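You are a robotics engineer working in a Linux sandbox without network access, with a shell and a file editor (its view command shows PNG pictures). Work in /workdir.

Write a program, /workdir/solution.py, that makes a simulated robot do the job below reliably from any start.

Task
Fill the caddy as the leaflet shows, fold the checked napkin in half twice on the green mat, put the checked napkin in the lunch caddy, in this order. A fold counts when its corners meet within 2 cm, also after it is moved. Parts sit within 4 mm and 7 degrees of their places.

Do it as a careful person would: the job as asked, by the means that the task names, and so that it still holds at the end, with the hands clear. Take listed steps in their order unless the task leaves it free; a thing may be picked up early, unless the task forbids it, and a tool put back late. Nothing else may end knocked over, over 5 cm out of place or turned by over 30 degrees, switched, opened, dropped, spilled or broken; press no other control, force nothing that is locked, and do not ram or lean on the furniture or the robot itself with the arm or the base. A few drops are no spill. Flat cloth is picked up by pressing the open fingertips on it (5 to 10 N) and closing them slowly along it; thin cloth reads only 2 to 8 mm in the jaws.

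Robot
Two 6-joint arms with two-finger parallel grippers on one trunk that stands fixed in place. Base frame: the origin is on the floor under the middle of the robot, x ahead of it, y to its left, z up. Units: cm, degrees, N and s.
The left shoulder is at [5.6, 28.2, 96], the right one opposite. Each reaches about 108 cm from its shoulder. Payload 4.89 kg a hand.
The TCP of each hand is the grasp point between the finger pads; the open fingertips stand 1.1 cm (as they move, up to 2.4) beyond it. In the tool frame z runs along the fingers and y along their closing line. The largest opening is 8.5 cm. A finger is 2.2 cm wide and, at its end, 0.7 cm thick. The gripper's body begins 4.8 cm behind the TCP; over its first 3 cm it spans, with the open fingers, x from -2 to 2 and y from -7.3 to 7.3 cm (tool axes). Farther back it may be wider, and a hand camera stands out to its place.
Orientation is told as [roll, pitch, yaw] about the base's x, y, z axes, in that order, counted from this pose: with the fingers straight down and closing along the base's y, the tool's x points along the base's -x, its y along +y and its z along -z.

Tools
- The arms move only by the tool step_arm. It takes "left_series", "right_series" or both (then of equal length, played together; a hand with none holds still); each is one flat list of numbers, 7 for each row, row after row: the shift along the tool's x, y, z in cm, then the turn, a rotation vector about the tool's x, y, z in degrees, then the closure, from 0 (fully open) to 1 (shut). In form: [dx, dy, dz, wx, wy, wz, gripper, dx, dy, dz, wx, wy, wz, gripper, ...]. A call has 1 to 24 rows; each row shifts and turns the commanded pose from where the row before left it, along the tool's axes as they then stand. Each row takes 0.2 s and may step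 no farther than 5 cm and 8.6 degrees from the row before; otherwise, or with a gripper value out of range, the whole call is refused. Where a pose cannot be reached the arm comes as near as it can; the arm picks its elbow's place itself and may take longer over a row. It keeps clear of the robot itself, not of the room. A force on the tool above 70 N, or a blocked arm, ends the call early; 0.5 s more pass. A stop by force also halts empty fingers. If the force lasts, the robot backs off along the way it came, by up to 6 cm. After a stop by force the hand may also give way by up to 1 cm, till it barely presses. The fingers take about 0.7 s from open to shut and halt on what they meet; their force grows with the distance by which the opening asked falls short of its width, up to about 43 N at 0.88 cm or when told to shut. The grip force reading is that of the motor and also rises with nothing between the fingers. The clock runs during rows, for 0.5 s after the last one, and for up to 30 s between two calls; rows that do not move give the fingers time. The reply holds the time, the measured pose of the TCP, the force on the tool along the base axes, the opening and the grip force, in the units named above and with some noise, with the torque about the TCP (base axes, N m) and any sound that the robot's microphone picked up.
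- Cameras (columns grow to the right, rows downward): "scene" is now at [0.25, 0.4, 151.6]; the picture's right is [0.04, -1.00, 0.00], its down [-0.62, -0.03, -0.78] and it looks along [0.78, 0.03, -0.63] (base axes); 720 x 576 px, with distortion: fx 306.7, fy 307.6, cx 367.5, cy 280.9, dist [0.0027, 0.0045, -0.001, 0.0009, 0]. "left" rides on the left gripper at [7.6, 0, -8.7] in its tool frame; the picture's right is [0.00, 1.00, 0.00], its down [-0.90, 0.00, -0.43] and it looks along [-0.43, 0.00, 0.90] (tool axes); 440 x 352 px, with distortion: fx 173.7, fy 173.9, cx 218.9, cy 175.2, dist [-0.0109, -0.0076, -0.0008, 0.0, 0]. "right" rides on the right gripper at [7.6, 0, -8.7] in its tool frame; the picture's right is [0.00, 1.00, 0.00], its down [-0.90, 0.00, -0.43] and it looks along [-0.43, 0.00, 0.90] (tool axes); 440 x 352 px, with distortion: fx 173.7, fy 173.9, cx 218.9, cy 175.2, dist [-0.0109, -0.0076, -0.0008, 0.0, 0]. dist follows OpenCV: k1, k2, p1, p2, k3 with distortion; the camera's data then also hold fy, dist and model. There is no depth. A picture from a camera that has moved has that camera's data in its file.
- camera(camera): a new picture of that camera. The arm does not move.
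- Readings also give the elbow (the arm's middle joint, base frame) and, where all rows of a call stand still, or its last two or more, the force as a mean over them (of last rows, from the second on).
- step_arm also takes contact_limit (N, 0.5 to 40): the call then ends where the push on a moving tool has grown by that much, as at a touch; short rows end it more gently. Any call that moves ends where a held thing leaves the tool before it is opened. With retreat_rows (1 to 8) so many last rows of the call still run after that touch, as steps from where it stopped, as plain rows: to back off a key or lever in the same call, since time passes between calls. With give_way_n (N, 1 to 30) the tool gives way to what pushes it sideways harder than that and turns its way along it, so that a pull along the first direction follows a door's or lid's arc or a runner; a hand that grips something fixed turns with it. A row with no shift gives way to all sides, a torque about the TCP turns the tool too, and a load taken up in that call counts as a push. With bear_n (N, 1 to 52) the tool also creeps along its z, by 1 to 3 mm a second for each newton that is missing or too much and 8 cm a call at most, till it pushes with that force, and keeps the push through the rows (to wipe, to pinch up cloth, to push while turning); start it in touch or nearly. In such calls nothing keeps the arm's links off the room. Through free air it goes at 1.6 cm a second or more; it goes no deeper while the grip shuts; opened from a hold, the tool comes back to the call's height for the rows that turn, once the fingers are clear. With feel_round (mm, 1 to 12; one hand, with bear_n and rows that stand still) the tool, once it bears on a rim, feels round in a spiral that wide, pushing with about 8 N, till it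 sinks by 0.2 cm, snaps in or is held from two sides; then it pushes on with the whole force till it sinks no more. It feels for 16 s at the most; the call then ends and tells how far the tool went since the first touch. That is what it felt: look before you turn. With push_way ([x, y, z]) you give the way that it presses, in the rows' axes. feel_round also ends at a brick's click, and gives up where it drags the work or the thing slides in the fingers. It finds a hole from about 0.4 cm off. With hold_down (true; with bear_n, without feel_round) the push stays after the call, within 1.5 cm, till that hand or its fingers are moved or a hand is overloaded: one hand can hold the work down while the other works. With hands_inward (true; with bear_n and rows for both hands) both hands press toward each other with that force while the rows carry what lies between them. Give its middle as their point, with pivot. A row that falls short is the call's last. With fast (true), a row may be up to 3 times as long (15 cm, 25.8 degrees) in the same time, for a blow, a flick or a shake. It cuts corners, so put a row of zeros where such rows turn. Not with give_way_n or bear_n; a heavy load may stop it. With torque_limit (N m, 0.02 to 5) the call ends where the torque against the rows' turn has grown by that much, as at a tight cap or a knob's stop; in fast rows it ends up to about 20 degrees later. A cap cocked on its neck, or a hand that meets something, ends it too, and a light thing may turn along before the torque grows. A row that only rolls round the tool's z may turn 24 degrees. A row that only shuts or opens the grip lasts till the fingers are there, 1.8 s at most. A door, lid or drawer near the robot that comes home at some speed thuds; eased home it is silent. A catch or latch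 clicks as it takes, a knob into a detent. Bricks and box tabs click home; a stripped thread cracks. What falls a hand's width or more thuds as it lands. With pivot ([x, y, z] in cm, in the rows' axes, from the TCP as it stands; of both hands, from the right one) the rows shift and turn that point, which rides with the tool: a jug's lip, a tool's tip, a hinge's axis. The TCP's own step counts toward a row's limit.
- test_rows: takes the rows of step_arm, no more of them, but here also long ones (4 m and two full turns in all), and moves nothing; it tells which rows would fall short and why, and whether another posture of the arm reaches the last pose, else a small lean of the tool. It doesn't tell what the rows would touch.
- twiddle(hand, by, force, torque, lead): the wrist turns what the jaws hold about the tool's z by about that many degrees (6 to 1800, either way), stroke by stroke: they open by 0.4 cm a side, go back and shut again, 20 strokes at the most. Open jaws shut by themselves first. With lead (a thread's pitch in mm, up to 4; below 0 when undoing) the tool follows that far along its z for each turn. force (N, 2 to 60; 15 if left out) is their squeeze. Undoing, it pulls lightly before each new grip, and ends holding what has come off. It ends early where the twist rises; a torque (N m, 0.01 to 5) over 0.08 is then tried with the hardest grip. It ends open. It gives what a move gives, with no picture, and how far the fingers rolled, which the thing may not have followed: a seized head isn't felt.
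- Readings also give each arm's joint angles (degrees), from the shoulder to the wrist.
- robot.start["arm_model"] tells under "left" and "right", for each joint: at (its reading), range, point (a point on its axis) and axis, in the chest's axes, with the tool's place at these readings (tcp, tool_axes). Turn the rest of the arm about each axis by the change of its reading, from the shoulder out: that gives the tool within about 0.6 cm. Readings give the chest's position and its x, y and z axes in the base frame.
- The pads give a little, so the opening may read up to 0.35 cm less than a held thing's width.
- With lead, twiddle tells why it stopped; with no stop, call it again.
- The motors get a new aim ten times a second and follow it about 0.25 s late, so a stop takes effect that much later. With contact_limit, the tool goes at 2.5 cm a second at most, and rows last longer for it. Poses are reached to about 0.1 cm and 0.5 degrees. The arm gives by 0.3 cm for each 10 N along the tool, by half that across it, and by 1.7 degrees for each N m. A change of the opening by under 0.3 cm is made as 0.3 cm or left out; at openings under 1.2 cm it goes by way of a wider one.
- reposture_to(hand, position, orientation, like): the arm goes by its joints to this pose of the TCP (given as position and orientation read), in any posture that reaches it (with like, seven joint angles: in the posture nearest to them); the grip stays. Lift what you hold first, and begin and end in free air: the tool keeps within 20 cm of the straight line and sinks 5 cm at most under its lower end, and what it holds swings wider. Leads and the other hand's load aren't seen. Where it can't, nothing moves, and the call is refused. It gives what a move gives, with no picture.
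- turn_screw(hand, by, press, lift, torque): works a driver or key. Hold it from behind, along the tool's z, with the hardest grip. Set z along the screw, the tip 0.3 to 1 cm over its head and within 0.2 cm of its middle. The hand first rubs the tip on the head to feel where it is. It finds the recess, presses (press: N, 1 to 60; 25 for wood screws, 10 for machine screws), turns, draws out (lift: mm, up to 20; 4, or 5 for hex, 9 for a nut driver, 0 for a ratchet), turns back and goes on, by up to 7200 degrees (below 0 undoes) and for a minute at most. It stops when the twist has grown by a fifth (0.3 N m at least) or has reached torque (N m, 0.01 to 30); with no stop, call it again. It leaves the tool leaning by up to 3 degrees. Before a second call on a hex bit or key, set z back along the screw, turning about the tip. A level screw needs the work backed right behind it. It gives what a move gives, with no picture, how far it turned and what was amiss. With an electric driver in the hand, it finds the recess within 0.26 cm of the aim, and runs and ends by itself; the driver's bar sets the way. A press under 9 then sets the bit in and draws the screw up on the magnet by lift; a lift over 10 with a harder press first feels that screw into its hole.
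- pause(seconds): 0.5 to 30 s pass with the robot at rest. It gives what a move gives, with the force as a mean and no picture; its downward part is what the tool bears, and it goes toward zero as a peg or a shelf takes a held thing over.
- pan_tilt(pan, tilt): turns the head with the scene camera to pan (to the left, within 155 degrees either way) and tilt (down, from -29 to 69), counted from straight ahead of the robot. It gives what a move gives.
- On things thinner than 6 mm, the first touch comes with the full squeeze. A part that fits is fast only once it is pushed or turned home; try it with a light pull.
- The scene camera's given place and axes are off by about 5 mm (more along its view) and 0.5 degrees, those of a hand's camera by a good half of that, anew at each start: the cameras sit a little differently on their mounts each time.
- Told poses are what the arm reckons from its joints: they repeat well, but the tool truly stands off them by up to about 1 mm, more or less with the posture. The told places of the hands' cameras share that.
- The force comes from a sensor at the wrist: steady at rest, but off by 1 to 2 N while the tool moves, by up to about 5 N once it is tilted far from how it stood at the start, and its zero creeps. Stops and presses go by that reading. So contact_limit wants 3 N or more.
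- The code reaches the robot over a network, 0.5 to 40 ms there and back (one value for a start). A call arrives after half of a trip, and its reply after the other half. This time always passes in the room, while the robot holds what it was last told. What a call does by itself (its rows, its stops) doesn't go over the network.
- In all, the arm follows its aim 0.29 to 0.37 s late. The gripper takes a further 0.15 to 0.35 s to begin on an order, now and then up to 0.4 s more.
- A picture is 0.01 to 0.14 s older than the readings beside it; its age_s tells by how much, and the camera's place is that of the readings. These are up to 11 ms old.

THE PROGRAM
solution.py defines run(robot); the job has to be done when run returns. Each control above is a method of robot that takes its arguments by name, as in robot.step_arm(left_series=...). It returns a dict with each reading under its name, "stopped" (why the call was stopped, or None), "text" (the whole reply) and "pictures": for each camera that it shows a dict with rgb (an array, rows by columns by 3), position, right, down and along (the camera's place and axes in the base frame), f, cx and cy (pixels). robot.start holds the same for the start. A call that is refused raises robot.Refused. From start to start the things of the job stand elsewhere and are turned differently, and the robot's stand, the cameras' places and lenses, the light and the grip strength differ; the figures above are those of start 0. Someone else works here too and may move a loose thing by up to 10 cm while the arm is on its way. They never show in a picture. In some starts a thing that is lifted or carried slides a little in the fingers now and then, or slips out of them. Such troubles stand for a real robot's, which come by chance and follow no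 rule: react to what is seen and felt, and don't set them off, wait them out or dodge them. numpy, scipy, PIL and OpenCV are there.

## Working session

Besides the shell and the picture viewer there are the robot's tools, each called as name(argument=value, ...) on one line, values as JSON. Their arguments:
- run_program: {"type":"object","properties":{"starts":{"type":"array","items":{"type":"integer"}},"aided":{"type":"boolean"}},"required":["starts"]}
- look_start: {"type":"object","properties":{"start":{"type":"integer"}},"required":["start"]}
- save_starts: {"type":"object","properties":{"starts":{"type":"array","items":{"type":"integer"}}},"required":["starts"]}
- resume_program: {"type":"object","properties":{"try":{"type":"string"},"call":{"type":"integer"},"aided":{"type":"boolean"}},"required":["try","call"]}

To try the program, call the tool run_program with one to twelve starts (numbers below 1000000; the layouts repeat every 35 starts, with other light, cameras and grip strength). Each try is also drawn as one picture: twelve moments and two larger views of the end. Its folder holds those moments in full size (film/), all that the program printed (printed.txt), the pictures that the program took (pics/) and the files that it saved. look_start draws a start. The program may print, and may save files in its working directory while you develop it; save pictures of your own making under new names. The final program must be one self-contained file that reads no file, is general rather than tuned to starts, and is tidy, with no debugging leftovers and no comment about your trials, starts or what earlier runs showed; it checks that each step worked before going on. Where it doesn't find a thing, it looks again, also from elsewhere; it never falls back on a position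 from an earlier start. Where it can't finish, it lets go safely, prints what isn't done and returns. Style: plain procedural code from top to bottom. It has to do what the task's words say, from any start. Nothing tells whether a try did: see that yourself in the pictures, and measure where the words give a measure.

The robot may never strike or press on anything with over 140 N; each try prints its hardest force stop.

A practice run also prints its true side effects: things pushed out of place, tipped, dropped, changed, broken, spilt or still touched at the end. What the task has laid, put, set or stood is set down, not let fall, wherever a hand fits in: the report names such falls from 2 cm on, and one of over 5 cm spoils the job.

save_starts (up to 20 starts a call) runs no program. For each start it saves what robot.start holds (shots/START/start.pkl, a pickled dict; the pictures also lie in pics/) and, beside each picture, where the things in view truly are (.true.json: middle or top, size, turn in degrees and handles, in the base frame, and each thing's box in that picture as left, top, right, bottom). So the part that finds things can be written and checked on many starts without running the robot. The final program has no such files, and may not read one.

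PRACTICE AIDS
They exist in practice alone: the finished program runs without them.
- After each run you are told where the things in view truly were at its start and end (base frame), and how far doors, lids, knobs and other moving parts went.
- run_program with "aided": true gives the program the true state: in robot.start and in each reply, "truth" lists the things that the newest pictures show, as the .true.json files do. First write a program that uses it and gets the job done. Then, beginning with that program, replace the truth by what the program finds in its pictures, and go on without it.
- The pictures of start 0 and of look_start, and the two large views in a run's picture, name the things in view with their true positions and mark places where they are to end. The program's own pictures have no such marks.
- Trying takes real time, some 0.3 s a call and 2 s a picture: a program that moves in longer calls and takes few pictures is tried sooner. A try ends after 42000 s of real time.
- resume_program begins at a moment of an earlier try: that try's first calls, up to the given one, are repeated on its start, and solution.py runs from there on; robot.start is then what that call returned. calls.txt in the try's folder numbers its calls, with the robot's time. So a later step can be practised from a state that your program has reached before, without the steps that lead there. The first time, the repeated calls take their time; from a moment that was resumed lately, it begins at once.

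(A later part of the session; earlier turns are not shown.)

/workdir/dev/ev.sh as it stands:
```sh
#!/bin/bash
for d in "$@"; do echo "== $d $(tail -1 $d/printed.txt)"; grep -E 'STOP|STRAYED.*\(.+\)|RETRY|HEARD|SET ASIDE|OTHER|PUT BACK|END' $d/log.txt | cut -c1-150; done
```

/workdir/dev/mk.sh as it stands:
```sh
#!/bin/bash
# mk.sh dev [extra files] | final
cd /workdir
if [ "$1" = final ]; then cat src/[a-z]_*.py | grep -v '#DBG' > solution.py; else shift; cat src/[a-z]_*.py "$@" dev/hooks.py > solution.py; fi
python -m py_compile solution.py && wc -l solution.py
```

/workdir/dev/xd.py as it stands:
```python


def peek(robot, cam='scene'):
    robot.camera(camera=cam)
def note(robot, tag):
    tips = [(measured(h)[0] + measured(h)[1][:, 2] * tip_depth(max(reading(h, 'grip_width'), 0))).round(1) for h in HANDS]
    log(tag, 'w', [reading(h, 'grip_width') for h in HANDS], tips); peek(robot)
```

```bash
cd /workdir && cat runs/039_start1039/log.txt | grep -vE 'cand|both|suspect|track' | cut -c1-150 | head -70; dev/mk.sh dev dev/xd.py
```

```text
  2   62.5    true cup (99.50 -10.60 77.70) rel [  0.07  -0.09 -13.25] tilt 19 yaw -70.00
  4   65.3    true cup (99.50 -10.60 77.70) rel [  1.54   0.31 -13.31] tilt 19 yaw -70.00
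  4   65.3 sits cup [0.32 0.07 0.  ] 0.26 (0.01 0.29)
  5   65.3 RETRY cup
  7   71.0    true cup (99.50 -10.60 77.70) rel [ 20.01   7.29 -24.31] tilt 19 yaw -70.00
  9   73.6    true cup (99.50 -10.60 77.70) rel [ 22.24  27.35 -18.26] tilt 19 yaw -70.00
 11   76.8    true cup (99.50 -10.60 77.70) rel [ 22.23 -10.7  -18.21] tilt 19 yaw -70.00
 11   76.8 LOOSE ((matches [ 75.99 -44.87] 1.00) (oil [ 88.95 -36.38] 1.00) (cup [83.1  -0.57] 1.00) (cup [ 74.62 -37.88] 1.00) (cup [ 82.7  -43.41] 1
 13   83.0    true cup (99.50 -10.60 77.70) rel [  0.12   0.01 -13.31] tilt 19 yaw -70.00
 15   86.0    true cup (99.50 -10.60 77.70) rel [  1.64   0.32 -13.32] tilt 19 yaw -70.00
 15   86.0 sits cup [0.29 0.09 0.  ] 0.28 (0.22 0.29)
 15   86.0 PLAN cup ([ 99.34 -10.51  74.88] (26 10 10))
 18   95.2 grip 5.32 17.50
 18   95.2 carry cup height 5.50 bend [ 99.34 -10.53  10.07]
 21   98.2    true cup (99.40 -10.60 82.30) rel [ 0.1  -0.07 -2.05] tilt 20 yaw -69.00
 21   98.2 held cup [ 0.11  0.09 -0.78 18.22  0.31] 0.77 steady 0.27
 23  105.6 lowered cup short 0.17 (0.10 1.10 0.60) 5.32
 29  113.3 sits cup [-0.05  0.01  0.  ] 0.85 (0.98 1.00)
 29  113.3 RESULT True
 29  113.3 PLAN cup ([ 82.7  -43.41  73.98] (20 10 10))
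 31  116.9 there cup [-0.02  0.01  0.  ] 0.81 1.00
 33  122.2    true cup (82.70 -43.50 76.50) rel [ 0.08 -0.06 -2.35] tilt 0 yaw -90.00
 33  122.2 there cup [0.   0.01 0.  ] 0.88 0.00
 34  124.7 grip 5.32 18.20
 34  124.7 carry cup height 6.60 bend [ 79.34 -25.91  10.08]
 37  130.9    true cup (99.30 -17.90 82.90) rel [ 0.1  -0.08 -2.4 ] tilt 0 yaw -91.00
 37  130.9 held cup [-0.01  0.08  0.   -0.18 -0.05] 0.86 steady 0.82
 39  138.2 lowered cup short 0.46 (-0.20 0.50 0.20) 5.28
 41  139.9    true cup (99.40 -18.10 79.90) rel [ 0.07 -0.12 -2.89] tilt 0 yaw -91.00
 41  139.9 held cup [-0.46 -0.    0.1  -0.26 -0.39] 0.78 steady 0.31
 43  145.9 lowered cup short -0.01 (-0.40 0.50 1.20) 5.28
 49  153.6 sits cup [-0.01 -0.06  0.  ] 0.80 (1.00 1.00)
 49  153.6 RESULT True
 49  153.6 PLAN cup ([ 74.62 -37.88  73.98] (26 -35 10))
 51  157.9 there cup [-0.02 -0.03  0.  ] 0.80 0.80
 53  163.1    true cup (74.60 -38.00 76.50) rel [-0.06 -0.13 -2.41] tilt 0 yaw -90.00
 53  163.1 there cup [0.03 0.03 0.  ] 0.72 1.00
 54  165.6 grip 5.32 17.80
 54  165.6 carry cup height 8.20 bend [ 86.97 -24.16 -12.48]
 57  171.7    true cup (99.50 -10.50 84.70) rel [ 0.05  0.01 -2.42] tilt 1 yaw -45.00
 57  171.7 held cup [ 0.02  0.07 -0.01  0.05 -0.01] 0.87 steady 0.83
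 60  178.5 lowered cup short 0.01 (-0.10 0.20 0.40) 5.32
 66  185.9 sits cup [0.1  0.08 0.  ] 0.87 (0.91 1.00)
 66  185.9 RESULT True
 66  185.9 END real 223.03
1688 solution.py
```

run_program(starts=[1024,1039,1054,600,601,602,603,604,605,606,607,608], aided=true)

```text
start 1024: the program ran to its end; ended at 643 s after 338 calls; force stops 0; side effects: none; picture: runs/040_start1024/film.png
truly, at the start (base frame, cm): salt shaker middle [68.5, 3.4, 77.3], turned -109.0 degrees; pepper shaker middle [89.0, 2.4, 77.3], turned -67.0 degrees; dill shaker middle [80.1, 9.2, 77.3], turned -99.0 degrees; match safe middle [69.3, -39.3, 77.8], turned -79.0 degrees; oil bottle middle [82.4, -29.5, 78.8], turned -81.0 degrees; enamel cup middle [71.6, 15.1, 76.5], turned -111.0 degrees; enamel cup middle [78.4, 3.0, 76.5], turned -92.0 degrees; enamel cup middle [71.9, -31.4, 76.5], turned -55.0 degrees; enamel cup middle [84.5, -37.5, 76.5], turned -88.0 degrees; checked napkin middle [92.0, 28.9, 74.0], its own corners [[77.0, 43.8, 74.2], [77.0, 14.0, 74.0], [107.0, 13.9, 74.0], [107.0, 44.0, 74.0]], 100% lying open; green mat top [102.5, -1.5, 74.0], turned -90.0 degrees; lunch caddy top [74.2, -13.0, 74.6], turned -90.0 degrees; lunch caddy middle [80.5, -13.0, 76.0], turned -90.0 degrees
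truly, at the end (base frame, cm): salt shaker middle [88.5, -4.9, 77.9], turned -109.0 degrees; pepper shaker middle [88.4, -10.3, 77.9], turned -14.0 degrees; dill shaker middle [88.4, -15.6, 77.9], turned -98.0 degrees; match safe middle [88.5, -21.2, 78.4], turned -80.0 degrees; oil bottle middle [94.5, -20.5, 79.4], turned -97.0 degrees; enamel cup middle [94.5, -5.6, 77.1], turned -113.0 degrees; enamel cup middle [94.5, -13.0, 81.2], turned -131.0 degrees; enamel cup middle [94.5, -13.0, 77.1], turned -80.0 degrees; enamel cup middle [94.5, -5.6, 81.2], turned -123.0 degrees; checked napkin middle [72.9, -12.4, 74.9], its own corners [[66.2, -5.8, 75.2], [67.0, -5.5, 75.0], [67.0, -5.0, 75.2], [65.4, -5.9, 74.6]], 26% lying open; green mat top [102.5, -1.5, 74.0], turned -90.0 degrees; lunch caddy top [74.2, -13.0, 74.6], turned -90.0 degrees; lunch caddy middle [80.5, -13.0, 76.0], turned -90.0 degrees; nylon washer middle [94.0, 52.0, 76.9], turned 180.0 degrees; wing nut middle [94.0, 47.0, 76.9], turned -10.0 degrees; axle spacer middle [94.0, 57.0, 76.7], turned 180.0 degrees
Done.

start 1039: the program ran to its end; ended at 712 s after 339 calls; force stops 0; side effects: none; picture: runs/040_start1039/film.png
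truly, at the start (base frame, cm): salt shaker middle [74.7, 0.2, 77.3], turned -90.0 degrees; pepper shaker middle [93.6, -1.2, 77.3], turned -89.0 degrees; dill shaker middle [82.0, 5.9, 77.3], turned -95.0 degrees; match safe middle [76.0, -45.0, 77.8], turned -90.0 degrees; oil bottle middle [89.0, -36.6, 78.8], turned -61.0 degrees; enamel cup middle [74.3, 10.4, 76.5], turned -73.0 degrees; enamel cup middle [83.1, -0.7, 76.5], turned -103.0 degrees; enamel cup middle [74.6, -38.0, 76.5], turned -90.0 degrees; enamel cup middle [82.7, -43.5, 76.5], turned -90.0 degrees; checked napkin middle [97.0, 23.9, 74.0], its own corners [[82.0, 38.8, 74.2], [82.0, 9.0, 74.0], [112.0, 8.9, 74.0], [112.0, 39.0, 74.0]], 100% lying open; green mat top [107.5, -6.5, 74.0], turned -90.0 degrees; lunch caddy top [79.2, -18.0, 74.6], turned -90.0 degrees
truly, at the end (base frame, cm): salt shaker middle [74.7, 0.2, 77.3], turned -90.0 degrees; pepper shaker middle [93.6, -1.2, 77.3], turned -89.0 degrees; dill shaker middle [82.0, 5.9, 77.3], turned -95.0 degrees; match safe middle [76.5, -46.0, 77.8], turned -135.0 degrees; oil bottle middle [89.1, -36.6, 78.8], turned -62.0 degrees; enamel cup middle [99.5, -10.6, 77.1], turned -72.0 degrees; enamel cup middle [99.4, -10.6, 81.2], turned 167.0 degrees; enamel cup middle [75.5, -18.2, 77.3], turned 111.0 degrees; enamel cup middle [99.5, -18.0, 77.1], turned -91.0 degrees; checked napkin middle [97.0, 23.9, 74.0], its own corners [[82.0, 38.8, 74.2], [82.0, 9.0, 74.0], [112.0, 8.9, 74.0], [112.0, 39.0, 74.0]], 100% lying open; green mat top [107.5, -6.5, 74.0], turned -90.0 degrees; lunch caddy top [79.2, -18.0, 74.6], turned -90.0 degrees; lunch caddy middle [85.5, -18.0, 76.0], turned -90.0 degrees
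Not done: filling the caddy, folding the napkin, putting the napkin in the caddy.

start 1054: the program ran to its end; ended at 548 s after 303 calls; force stops 0; side effects: none; picture: runs/040_start1054/film.png
truly, at the start (base frame, cm): salt shaker middle [71.6, 4.7, 77.3], turned -63.0 degrees; pepper shaker middle [94.0, 5.6, 77.3], turned -121.0 degrees; dill shaker middle [83.7, 11.2, 77.3], turned -90.0 degrees; match safe middle [79.6, -38.7, 77.8], turned -93.0 degrees; oil bottle middle [87.8, -32.4, 78.8], turned -62.0 degrees; enamel cup middle [74.0, 15.4, 76.5], turned -94.0 degrees; enamel cup middle [81.5, 4.0, 76.5], turned -78.0 degrees; enamel cup middle [72.0, -32.6, 76.5], turned -108.0 degrees; enamel cup middle [86.0, -39.5, 76.5], turned -90.0 degrees; checked napkin middle [97.0, 28.9, 74.0], its own corners [[82.0, 43.8, 74.2], [82.0, 14.0, 74.0], [112.0, 13.9, 74.0], [112.0, 44.0, 74.0]], 100% lying open; green mat top [107.5, -1.5, 74.0], turned -90.0 degrees; lunch caddy top [79.2, -13.0, 74.6], turned -90.0 degrees; lunch caddy middle [85.5, -13.0, 76.0], turned -90.0 degrees
truly, at the end (base frame, cm): salt shaker middle [93.4, -5.0, 77.9], turned -63.0 degrees; pepper shaker middle [93.5, -10.3, 77.9], turned -121.0 degrees; dill shaker middle [93.5, -15.7, 77.9], turned -91.0 degrees; match safe middle [93.5, -21.1, 78.4], turned -93.0 degrees; oil bottle middle [99.5, -20.4, 79.4], turned -63.0 degrees; enamel cup middle [99.5, -5.6, 77.1], turned -94.0 degrees; enamel cup middle [99.6, -5.7, 81.2], turned -118.0 degrees; enamel cup middle [99.5, -13.0, 77.1], turned -108.0 degrees; enamel cup middle [99.6, -13.1, 81.2], turned -55.0 degrees; checked napkin middle [77.8, -12.7, 75.0], its own corners [[71.2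, -6.1, 74.6], [71.7, -5.8, 75.1], [71.8, -5.2, 75.1], [73.0, -6.5, 74.6]], 25% lying open; green mat top [107.5, -1.5, 74.0], turned -90.0 degrees; lunch caddy top [79.2, -13.0, 74.6], turned -90.0 degrees; lunch caddy middle [85.5, -13.0, 76.0], turned -90.0 degrees; nylon washer middle [99.0, 52.0, 76.9], turned 180.0 degrees; wing nut middle [99.0, 47.0, 76.9], turned -10.0 degrees; axle spacer middle [99.0, 57.0, 76.7], turned 180.0 degrees
Done.

start 600: the program ran to its end; ended at 606 s after 336 calls; force stops 0; side effects: none; picture: runs/040_start600/film.png
truly, at the start (base frame, cm): salt shaker middle [67.3, -1.9, 77.3], turned -87.0 degrees; pepper shaker middle [87.7, 0.2, 77.3], turned -71.0 degrees; dill shaker middle [81.9, 5.5, 77.3], turned -106.0 degrees; match safe middle [69.7, -43.7, 77.8], turned -83.0 degrees; oil bottle middle [81.5, -36.4, 78.8], turned -88.0 degrees; enamel cup middle [69.8, 7.2, 76.5], turned -75.0 degrees; enamel cup middle [79.2, -1.2, 76.5], turned -94.0 degrees; enamel cup middle [71.6, -35.8, 76.5], turned -107.0 degrees; enamel cup middle [81.6, -44.9, 76.5], turned -90.0 degrees; checked napkin middle [92.0, 23.9, 74.0], its own corners [[77.0, 38.8, 74.2], [77.0, 9.0, 74.0], [107.0, 8.9, 74.0], [107.0, 39.0, 74.0]], 100% lying open; green mat top [102.5, -6.5, 74.0], turned -90.0 degrees; lunch caddy top [74.2, -18.0, 74.6], turned -90.0 degrees; lunch caddy middle [80.5, -18.0, 76.0], turned -90.0 degrees; wing nut middle [94.0, 42.0, 76.9], turned -10.0 degrees; nylon washer middle [94.0, 47.0, 76.9], turned 180.0 degrees; crank handle middle [99.0, 41.9, 77.5], turned 180.0 degrees
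truly, at the end (base frame, cm): salt shaker middle [88.5, -9.8, 77.9], turned -122.0 degrees; pepper shaker middle [88.5, -15.2, 77.9], turned -45.0 degrees; dill shaker middle [88.5, -20.6, 77.9], turned -106.0 degrees; match safe middle [88.4, -26.2, 78.4], turned -84.0 degrees; oil bottle middle [94.5, -25.4, 79.4], turned -87.0 degrees; enamel cup middle [94.5, -10.6, 77.1], turned -86.0 degrees; enamel cup middle [94.5, -18.0, 81.2], turned -104.0 degrees; enamel cup middle [94.4, -10.6, 81.2], turned -142.0 degrees; enamel cup middle [94.6, -18.1, 77.1], turned -110.0 degrees; checked napkin middle [62.1, 8.6, 74.1], its own corners [[56.0, 15.4, 72.2], [54.8, 15.6, 72.6], [55.1, 16.2, 73.1], [56.1, 15.6, 72.2]], 26% lying open; green mat top [102.5, -6.5, 74.0], turned -90.0 degrees; lunch caddy top [74.2, -18.0, 74.6], turned -90.0 degrees; nylon washer middle [94.0, 47.0, 76.9], turned 180.0 degrees; wing nut middle [94.0, 42.0, 76.9], turned -10.0 degrees; axle spacer middle [94.0, 52.0, 76.7], turned 180.0 degrees; crank handle middle [99.0, 41.9, 77.5], turned 180.0 degrees
Not done: putting the napkin in the caddy.

start 601: the program ran to its end; ended at 641 s after 335 calls; force stops 0; side effects: none; picture: runs/040_start601/film.png
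truly, at the start (base frame, cm): salt shaker middle [66.1, 7.3, 77.3], turned -73.0 degrees; pepper shaker middle [84.7, 7.7, 77.3], turned -87.0 degrees; dill shaker middle [79.6, 16.3, 77.3], turned -85.0 degrees; match safe middle [71.3, -33.1, 77.8], turned -74.0 degrees; oil bottle middle [81.7, -23.8, 78.8], turned -76.0 degrees; enamel cup middle [71.9, 17.3, 76.5], turned -85.0 degrees; enamel cup middle [78.2, 8.8, 76.5], turned -99.0 degrees; enamel cup middle [69.0, -26.0, 76.5], turned -104.0 degrees; enamel cup middle [83.2, -34.3, 76.5], turned -63.0 degrees; checked napkin middle [92.0, 33.9, 74.0], its own corners [[77.0, 48.8, 74.2], [77.0, 19.0, 74.0], [107.0, 18.9, 74.0], [107.0, 49.0, 74.0]], 100% lying open; green mat top [102.5, 3.5, 74.0], turned -90.0 degrees; lunch caddy top [74.2, -8.0, 74.6], turned -90.0 degrees; lunch caddy middle [80.5, -8.0, 76.0], turned -90.0 degrees
truly, at the end (base frame, cm): salt shaker middle [88.5, 0.1, 77.9], turned -132.0 degrees; pepper shaker middle [88.5, -5.3, 77.9], turned -128.0 degrees; dill shaker middle [88.5, -10.7, 77.9], turned -84.0 degrees; match safe middle [88.5, -16.2, 78.4], turned -74.0 degrees; oil bottle middle [94.5, -15.5, 79.4], turned -111.0 degrees; enamel cup middle [94.6, -0.7, 77.1], turned -85.0 degrees; enamel cup middle [94.5, -8.0, 81.2], turned -89.0 degrees; enamel cup middle [94.5, -0.6, 81.2], turned -74.0 degrees; enamel cup middle [94.5, -8.0, 77.1], turned -68.0 degrees; checked napkin middle [73.4, -7.6, 75.1], its own corners [[66.8, -0.6, 75.0], [68.1, -0.3, 75.1], [68.2, 0.0, 75.1], [67.4, -0.6, 74.6]], 25% lying open; green mat top [102.5, 3.5, 74.0], turned -90.0 degrees; lunch caddy top [74.2, -8.0, 74.6], turned -90.0 degrees; lunch caddy middle [80.5, -8.0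, 76.0], turned -90.0 degrees; nylon washer middle [94.0, 57.0, 76.9], turned 180.0 degrees; wing nut middle [94.0, 52.0, 76.9], turned -10.0 degrees; axle spacer middle [94.0, 62.0, 76.7], turned 180.0 degrees
truly, parts that move: pasty box lid flap turns from 90 (shut) to 0 (open) degrees: 0 at the start, 0 to 0 on the way, 0 at the end
Done.

start 602: the program ran to its end; ended at 544 s after 303 calls; force stops 0; side effects: none; picture: runs/040_start602/film.png
truly, at the start (base frame, cm): salt shaker middle [67.6, -0.7, 77.3], turned -81.0 degrees; pepper shaker middle [87.8, -1.3, 77.3], turned -92.0 degrees; dill shaker middle [76.9, 5.9, 77.3], turned -113.0 degrees; match safe middle [72.4, -45.0, 77.8], turned -65.0 degrees; oil bottle middle [77.4, -33.9, 78.8], turned -91.0 degrees; enamel cup middle [68.7, 7.6, 76.5], turned -97.0 degrees; enamel cup middle [80.2, -0.8, 76.5], turned -90.0 degrees; enamel cup middle [67.3, -37.5, 76.5], turned -97.0 degrees; enamel cup middle [82.2, -42.6, 76.5], turned -88.0 degrees; checked napkin middle [92.0, 23.9, 74.0], its own corners [[77.0, 38.8, 74.2], [77.0, 9.0, 74.0], [107.0, 8.9, 74.0], [107.0, 39.0, 74.0]], 100% lying open; green mat top [102.5, -6.5, 74.0], turned -90.0 degrees; lunch caddy top [74.2, -18.0, 74.6], turned -90.0 degrees; lunch caddy middle [80.5, -18.0, 76.0], turned -90.0 degrees
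truly, at the end (base frame, cm): salt shaker middle [88.5, -9.9, 77.9], turned -80.0 degrees; pepper shaker middle [88.5, -15.3, 77.9], turned -113.0 degrees; dill shaker middle [88.5, -20.7, 77.9], turned -113.0 degrees; match safe middle [88.4, -26.3, 78.4], turned -64.0 degrees; oil bottle middle [94.5, -25.5, 79.4], turned -126.0 degrees; enamel cup middle [94.6, -10.7, 81.2], turned -132.0 degrees; enamel cup middle [94.5, -18.0, 81.2], turned -104.0 degrees; enamel cup middle [94.5, -10.7, 77.1], turned -97.0 degrees; enamel cup middle [94.6, -18.1, 77.1], turned -62.0 degrees; checked napkin middle [72.7, -17.4, 74.9], its own corners [[68.2, -10.7, 74.7], [66.2, -10.6, 74.7], [66.6, -10.0, 75.2], [69.0, -10.5, 74.6]], 25% lying open; green mat top [102.5, -6.5, 74.0], turned -90.0 degrees; lunch caddy top [74.2, -18.0, 74.6], turned -90.0 degrees; lunch caddy middle [80.5, -18.0, 76.0], turned -90.0 degrees; nylon washer middle [94.0, 47.0, 76.9], turned 180.0 degrees; wing nut middle [94.0, 42.0, 76.9], turned -10.0 degrees; axle spacer middle [94.0, 52.0, 76.7], turned 180.0 degrees
Done.

start 603: the program ran to its end; ended at 543 s after 302 calls; force stops 0; side effects: none; picture: runs/040_start603/film.png
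truly, at the start (base frame, cm): salt shaker middle [73.8, -1.0, 77.3], turned -125.0 degrees; pepper shaker middle [92.8, -0.2, 77.3], turned -104.0 degrees; dill shaker middle [86.4, 5.7, 77.3], turned -121.0 degrees; match safe middle [77.9, -44.0, 77.8], turned -107.0 degrees; oil bottle middle [83.0, -34.0, 78.8], turned -108.0 degrees; enamel cup middle [73.3, 8.7, 76.5], turned -94.0 degrees; enamel cup middle [85.8, -1.7, 76.5], turned -85.0 degrees; enamel cup middle [75.5, -35.1, 76.5], turned -106.0 degrees; enamel cup middle [85.2, -41.0, 76.5], turned -94.0 degrees; checked napkin middle [97.0, 23.9, 74.0], its own corners [[82.0, 38.8, 74.2], [82.0, 9.0, 74.0], [112.0, 8.9, 74.0], [112.0, 39.0, 74.0]], 100% lying open; green mat top [107.5, -6.5, 74.0], turned -90.0 degrees; lunch caddy top [79.2, -18.0, 74.6], turned -90.0 degrees; wing nut middle [99.0, 42.0, 76.9], turned -10.0 degrees; lunch caddy middle [85.5, -18.0, 76.0], turned -90.0 degrees
truly, at the end (base frame, cm): salt shaker middle [93.6, -9.9, 77.9], turned -125.0 degrees; pepper shaker middle [93.4, -15.3, 77.9], turned -95.0 degrees; dill shaker middle [93.4, -20.6, 77.9], turned -121.0 degrees; match safe middle [93.5, -26.0, 78.4], turned -108.0 degrees; oil bottle middle [99.6, -25.4, 79.4], turned -138.0 degrees; enamel cup middle [99.5, -10.6, 77.1], turned -84.0 degrees; enamel cup middle [99.5, -10.7, 81.2], turned -136.0 degrees; enamel cup middle [99.5, -18.0, 77.1], turned -150.0 degrees; enamel cup middle [99.5, -18.1, 81.2], turned -109.0 degrees; checked napkin middle [77.7, -17.6, 74.9], its own corners [[71.3, -10.9, 74.6], [71.2, -10.6, 74.6], [71.1, -10.3, 75.3], [71.4, -10.7, 74.6]], 25% lying open; green mat top [107.5, -6.5, 74.0], turned -90.0 degrees; lunch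 caddy top [79.2, -18.0, 74.6], turned -90.0 degrees; lunch caddy middle [85.5, -18.0, 76.0], turned -90.0 degrees; nylon washer middle [99.0, 47.0, 76.9], turned 180.0 degrees; wing nut middle [99.0, 42.0, 76.9], turned -10.0 degrees; axle spacer middle [99.0, 52.0, 76.7], turned 180.0 degrees
Done.

start 604: the program ran to its end; ended at 679 s after 363 calls; force stops 0; side effects: none; picture: runs/040_start604/film.png
truly, at the start (base frame, cm): salt shaker middle [68.5, 3.4, 77.3], turned -109.0 degrees; pepper shaker middle [89.0, 2.4, 77.3], turned -67.0 degrees; dill shaker middle [80.1, 9.2, 77.3], turned -99.0 degrees; match safe middle [69.3, -39.3, 77.8], turned -79.0 degrees; oil bottle middle [82.4, -29.5, 78.8], turned -81.0 degrees; enamel cup middle [71.6, 15.1, 76.5], turned -111.0 degrees; enamel cup middle [78.4, 3.0, 76.5], turned -92.0 degrees; enamel cup middle [71.9, -31.4, 76.5], turned -55.0 degrees; enamel cup middle [84.5, -37.5, 76.5], turned -88.0 degrees; checked napkin middle [92.0, 28.9, 74.0], its own corners [[77.0, 43.8, 74.2], [77.0, 14.0, 74.0], [107.0, 13.9, 74.0], [107.0, 44.0, 74.0]], 100% lying open; green mat top [102.5, -1.5, 74.0], turned -90.0 degrees; lunch caddy top [74.2, -13.0, 74.6], turned -90.0 degrees; lunch caddy middle [80.5, -13.0, 76.0], turned -90.0 degrees
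truly, at the end (base frame, cm): salt shaker middle [88.5, -4.9, 77.9], turned -109.0 degrees; pepper shaker middle [88.5, -10.3, 77.9], turned -127.0 degrees; dill shaker middle [88.5, -15.6, 77.9], turned -98.0 degrees; match safe middle [88.5, -21.2, 78.4], turned -79.0 degrees; oil bottle middle [94.6, -20.3, 79.4], turned -96.0 degrees; enamel cup middle [94.5, -5.6, 77.1], turned -112.0 degrees; enamel cup middle [94.5, -13.1, 81.2], turned -131.0 degrees; enamel cup middle [94.5, -13.1, 77.1], turned -80.0 degrees; enamel cup middle [94.6, -5.7, 81.2], turned -123.0 degrees; checked napkin middle [62.3, 13.7, 74.1], its own corners [[55.8, 20.4, 72.2], [55.4, 20.6, 72.6], [55.4, 21.0, 73.6], [56.0, 20.7, 72.2]], 25% lying open; green mat top [102.5, -1.5, 74.0], turned -90.0 degrees; lunch caddy top [74.2, -13.0, 74.6], turned -90.0 degrees; nylon washer middle [94.0, 52.0, 76.9], turned 180.0 degrees; wing nut middle [94.0, 47.0, 76.9], turned -10.0 degrees; axle spacer middle [94.0, 57.0, 76.7], turned 180.0 degrees; crank handle middle [99.0, 46.9, 77.5], turned 180.0 degrees
Not done: putting the napkin in the caddy.

start 605: the program ran to its end; ended at 1822 s after 844 calls; force stops 0; side effects: none; picture: runs/040_start605/film.png
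truly, at the start (base frame, cm): salt shaker middle [74.6, -3.3, 77.3], turned -85.0 degrees; pepper shaker middle [95.2, -2.3, 77.3], turned -64.0 degrees; dill shaker middle [86.7, 5.3, 77.3], turned -70.0 degrees; match safe middle [74.0, -43.5, 77.8], turned -85.0 degrees; oil bottle middle [83.3, -35.4, 78.8], turned -104.0 degrees; enamel cup middle [73.3, 6.7, 76.5], turned -83.0 degrees; enamel cup middle [83.0, -1.7, 76.5], turned -91.0 degrees; enamel cup middle [75.3, -34.5, 76.5], turned -98.0 degrees; enamel cup middle [87.2, -44.1, 76.5], turned -107.0 degrees; checked napkin middle [97.0, 23.9, 74.0], its own corners [[82.0, 38.8, 74.2], [82.0, 9.0, 74.0], [112.0, 8.9, 74.0], [112.0, 39.0, 74.0]], 100% lying open; green mat top [107.5, -6.5, 74.0], turned -90.0 degrees; lunch caddy top [79.2, -18.0, 74.6], turned -90.0 degrees
truly, at the end (base frame, cm): salt shaker middle [93.5, -10.0, 77.9], turned -162.0 degrees; pepper shaker middle [93.5, -15.3, 77.9], turned -59.0 degrees; dill shaker middle [93.5, -20.6, 77.9], turned -71.0 degrees; match safe middle [93.4, -26.1, 78.4], turned -85.0 degrees; oil bottle middle [99.6, -25.4, 79.4], turned -104.0 degrees; enamel cup middle [99.5, -10.6, 77.1], turned -84.0 degrees; enamel cup middle [99.4, -10.6, 81.2], turned -146.0 degrees; enamel cup middle [99.5, -18.0, 81.2], turned -107.0 degrees; enamel cup middle [99.4, -18.0, 77.1], turned -142.0 degrees; checked napkin middle [77.2, -17.6, 75.1], its own corners [[72.2, -11.1, 75.1], [70.9, -11.5, 75.9], [71.0, -10.1, 75.9], [73.3, -11.3, 74.6]], 24% lying open; green mat top [107.5, -6.5, 74.0], turned -90.0 degrees; lunch caddy top [79.2, -18.0, 74.6], turned -90.0 degrees; lunch caddy middle [85.5, -18.0, 76.0], turned -90.0 degrees; nylon washer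 middle [99.0, 47.0, 76.9], turned 180.0 degrees; wing nut middle [99.0, 42.0, 76.9], turned -10.0 degrees; axle spacer middle [99.0, 52.0, 76.7], turned 180.0 degrees
truly, parts that move: pasty box lid flap turns from 90 (shut) to 0 (open) degrees: 0 at the start, 0 to 0 on the way, 0 at the end
Done.

start 606: the program ran to its end; ended at 596 s after 314 calls; force stops 0; side effects: none; picture: runs/040_start606/film.png
truly, at the start (base frame, cm): salt shaker middle [65.8, -4.5, 77.3], turned -69.0 degrees; pepper shaker middle [87.1, -5.3, 77.3], turned -85.0 degrees; dill shaker middle [79.4, 1.3, 77.3], turned -102.0 degrees; match safe middle [72.4, -49.6, 77.8], turned -93.0 degrees; oil bottle middle [78.0, -39.2, 78.8], turned -87.0 degrees; enamel cup middle [70.3, 4.8, 76.5], turned -118.0 degrees; enamel cup middle [77.6, -6.6, 76.5], turned -80.0 degrees; enamel cup middle [67.7, -42.7, 76.5], turned -69.0 degrees; enamel cup middle [78.9, -47.2, 76.5], turned -85.0 degrees; checked napkin middle [92.0, 18.9, 74.0], its own corners [[77.0, 33.8, 74.2], [77.0, 4.0, 74.0], [107.0, 3.9, 74.0], [107.0, 34.0, 74.0]], 100% lying open; green mat top [102.5, -11.5, 74.0], turned -90.0 degrees; lunch caddy top [74.2, -23.0, 74.6], turned -90.0 degrees; lunch caddy middle [80.5, -23.0, 76.0], turned -90.0 degrees; wing nut middle [94.0, 37.0, 76.9], turned -10.0 degrees; nylon washer middle [94.0, 42.0, 76.9], turned 180.0 degrees; crank handle middle [99.0, 36.9, 77.5], turned 180.0 degrees
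truly, at the end (base frame, cm): salt shaker middle [88.5, -14.9, 77.9], turned -70.0 degrees; pepper shaker middle [88.5, -20.3, 77.9], turned -84.0 degrees; dill shaker middle [88.5, -25.6, 77.9], turned -101.0 degrees; match safe middle [88.5, -31.2, 78.4], turned -93.0 degrees; oil bottle middle [94.5, -30.5, 79.4], turned -113.0 degrees; enamel cup middle [94.5, -15.6, 77.1], turned -118.0 degrees; enamel cup middle [94.5, -23.1, 81.2], turned -95.0 degrees; enamel cup middle [94.6, -23.1, 77.1], turned -74.0 degrees; enamel cup middle [94.5, -15.6, 81.2], turned -115.0 degrees; checked napkin middle [73.0, -22.3, 75.1], its own corners [[66.5, -16.1, 74.6], [66.7, -15.7, 74.7], [66.2, -15.3, 74.7], [66.5, -15.7, 74.6]], 25% lying open; green mat top [102.5, -11.5, 74.0], turned -90.0 degrees; lunch caddy top [74.2, -23.0, 74.6], turned -90.0 degrees; lunch caddy middle [80.5, -23.0, 76.0], turned -90.0 degrees; nylon washer middle [94.0, 42.0, 76.9], turned 180.0 degrees; wing nut middle [94.0, 37.0, 76.9], turned -10.0 degrees; axle spacer middle [94.0, 47.0, 76.7], turned 180.0 degrees
Done.

start 607: the program ran to its end; ended at 714 s after 367 calls; force stops 0; side effects: none; picture: runs/040_start607/film.png
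truly, at the start (base frame, cm): salt shaker middle [73.1, -4.8, 77.3], turned -69.0 degrees; pepper shaker middle [89.5, -5.6, 77.3], turned -111.0 degrees; dill shaker middle [79.4, -0.5, 77.3], turned -105.0 degrees; match safe middle [67.5, -49.8, 77.8], turned -84.0 degrees; oil bottle middle [84.2, -41.2, 78.8], turned -126.0 degrees; enamel cup middle [68.6, 3.9, 76.5], turned -83.0 degrees; enamel cup middle [81.0, -7.1, 76.5], turned -88.0 degrees; enamel cup middle [69.7, -40.9, 76.5], turned -72.0 degrees; enamel cup middle [81.5, -48.9, 76.5], turned -83.0 degrees; checked napkin middle [92.0, 19.0, 74.0], its own corners [[77.0, 33.9, 74.2], [77.0, 4.0, 74.0], [107.0, 4.0, 74.0], [107.0, 34.0, 74.0]], 100% lying open; green mat top [102.5, -11.5, 74.0], turned -90.0 degrees; lunch caddy top [74.2, -23.0, 74.6], turned -90.0 degrees; lunch caddy middle [80.5, -23.0, 76.0], turned -90.0 degrees
truly, at the end (base frame, cm): salt shaker middle [88.5, -14.8, 77.9], turned -70.0 degrees; pepper shaker middle [88.4, -20.3, 77.9], turned -111.0 degrees; dill shaker middle [88.4, -25.7, 77.9], turned -106.0 degrees; match safe middle [88.5, -31.0, 78.4], turned -84.0 degrees; oil bottle middle [94.5, -30.4, 79.4], turned -126.0 degrees; enamel cup middle [94.5, -15.6, 77.1], turned -82.0 degrees; enamel cup middle [94.6, -23.0, 81.2], turned -133.0 degrees; enamel cup middle [94.5, -15.6, 81.2], turned -92.0 degrees; enamel cup middle [94.6, -23.1, 77.1], turned -85.0 degrees; checked napkin middle [72.6, -22.1, 75.1], its own corners [[65.7, -16.2, 75.2], [65.7, -15.8, 75.4], [65.5, -15.6, 75.4], [68.3, -16.6, 74.6]], 25% lying open; green mat top [102.5, -11.5, 74.0], turned -90.0 degrees; lunch caddy top [74.2, -23.0, 74.6], turned -90.0 degrees; lunch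 caddy middle [80.5, -23.0, 76.0], turned -90.0 degrees; nylon washer middle [94.0, 42.0, 76.9], turned 180.0 degrees; wing nut middle [94.0, 37.0, 76.9], turned -10.0 degrees; axle spacer middle [94.0, 47.0, 76.7], turned -180.0 degrees
truly, parts that move: pasty box lid flap turns from 90 (shut) to 0 (open) degrees: 0 at the start, 0 to 0 on the way, 0 at the end
Done.

start 608: the program ran to its end; ended at 584 s after 314 calls; force stops 0; side effects: none; picture: runs/040_start608/film.png
truly, at the start (base frame, cm): salt shaker middle [67.3, 5.0, 77.3], turned -74.0 degrees; pepper shaker middle [88.3, 5.7, 77.3], turned -108.0 degrees; dill shaker middle [81.3, 11.0, 77.3], turned -87.0 degrees; match safe middle [73.5, -37.9, 77.8], turned -72.0 degrees; oil bottle middle [81.6, -32.5, 78.8], turned -96.0 degrees; enamel cup middle [71.1, 12.8, 76.5], turned -104.0 degrees; enamel cup middle [77.1, 3.7, 76.5], turned -108.0 degrees; enamel cup middle [73.1, -30.7, 76.5], turned -69.0 degrees; enamel cup middle [83.4, -39.7, 76.5], turned -84.0 degrees; checked napkin middle [92.0, 28.9, 74.0], its own corners [[77.0, 43.8, 74.2], [77.0, 14.0, 74.0], [107.0, 13.9, 74.0], [107.0, 44.0, 74.0]], 100% lying open; green mat top [102.5, -1.5, 74.0], turned -90.0 degrees; lunch caddy top [74.2, -13.0, 74.6], turned -90.0 degrees; lunch caddy middle [80.5, -13.0, 76.0], turned -90.0 degrees
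truly, at the end (base frame, cm): salt shaker middle [88.5, -4.9, 77.9], turned -74.0 degrees; pepper shaker middle [88.5, -10.3, 77.9], turned -103.0 degrees; dill shaker middle [88.5, -15.6, 77.9], turned -87.0 degrees; match safe middle [88.5, -21.1, 78.4], turned -71.0 degrees; oil bottle middle [94.4, -20.4, 79.4], turned -96.0 degrees; enamel cup middle [94.5, -5.6, 77.1], turned -105.0 degrees; enamel cup middle [94.5, -5.6, 81.2], turned -153.0 degrees; enamel cup middle [94.5, -13.0, 77.1], turned -19.0 degrees; enamel cup middle [94.5, -13.1, 81.2], turned -124.0 degrees; checked napkin middle [73.0, -12.3, 74.9], its own corners [[66.5, -5.8, 74.6], [66.1, -5.4, 74.6], [66.2, -5.0, 74.9], [66.7, -5.5, 74.6]], 26% lying open; green mat top [102.5, -1.5, 74.0], turned -90.0 degrees; lunch caddy top [74.2, -13.0, 74.6], turned -90.0 degrees; lunch caddy middle [80.5, -13.0, 76.0], turned -90.0 degrees; nylon washer middle [94.0, 52.0, 76.9], turned 180.0 degrees; wing nut middle [94.0, 47.0, 76.9], turned -10.0 degrees; axle spacer middle [94.0, 57.0, 76.7], turned 180.0 degrees
Done.
```

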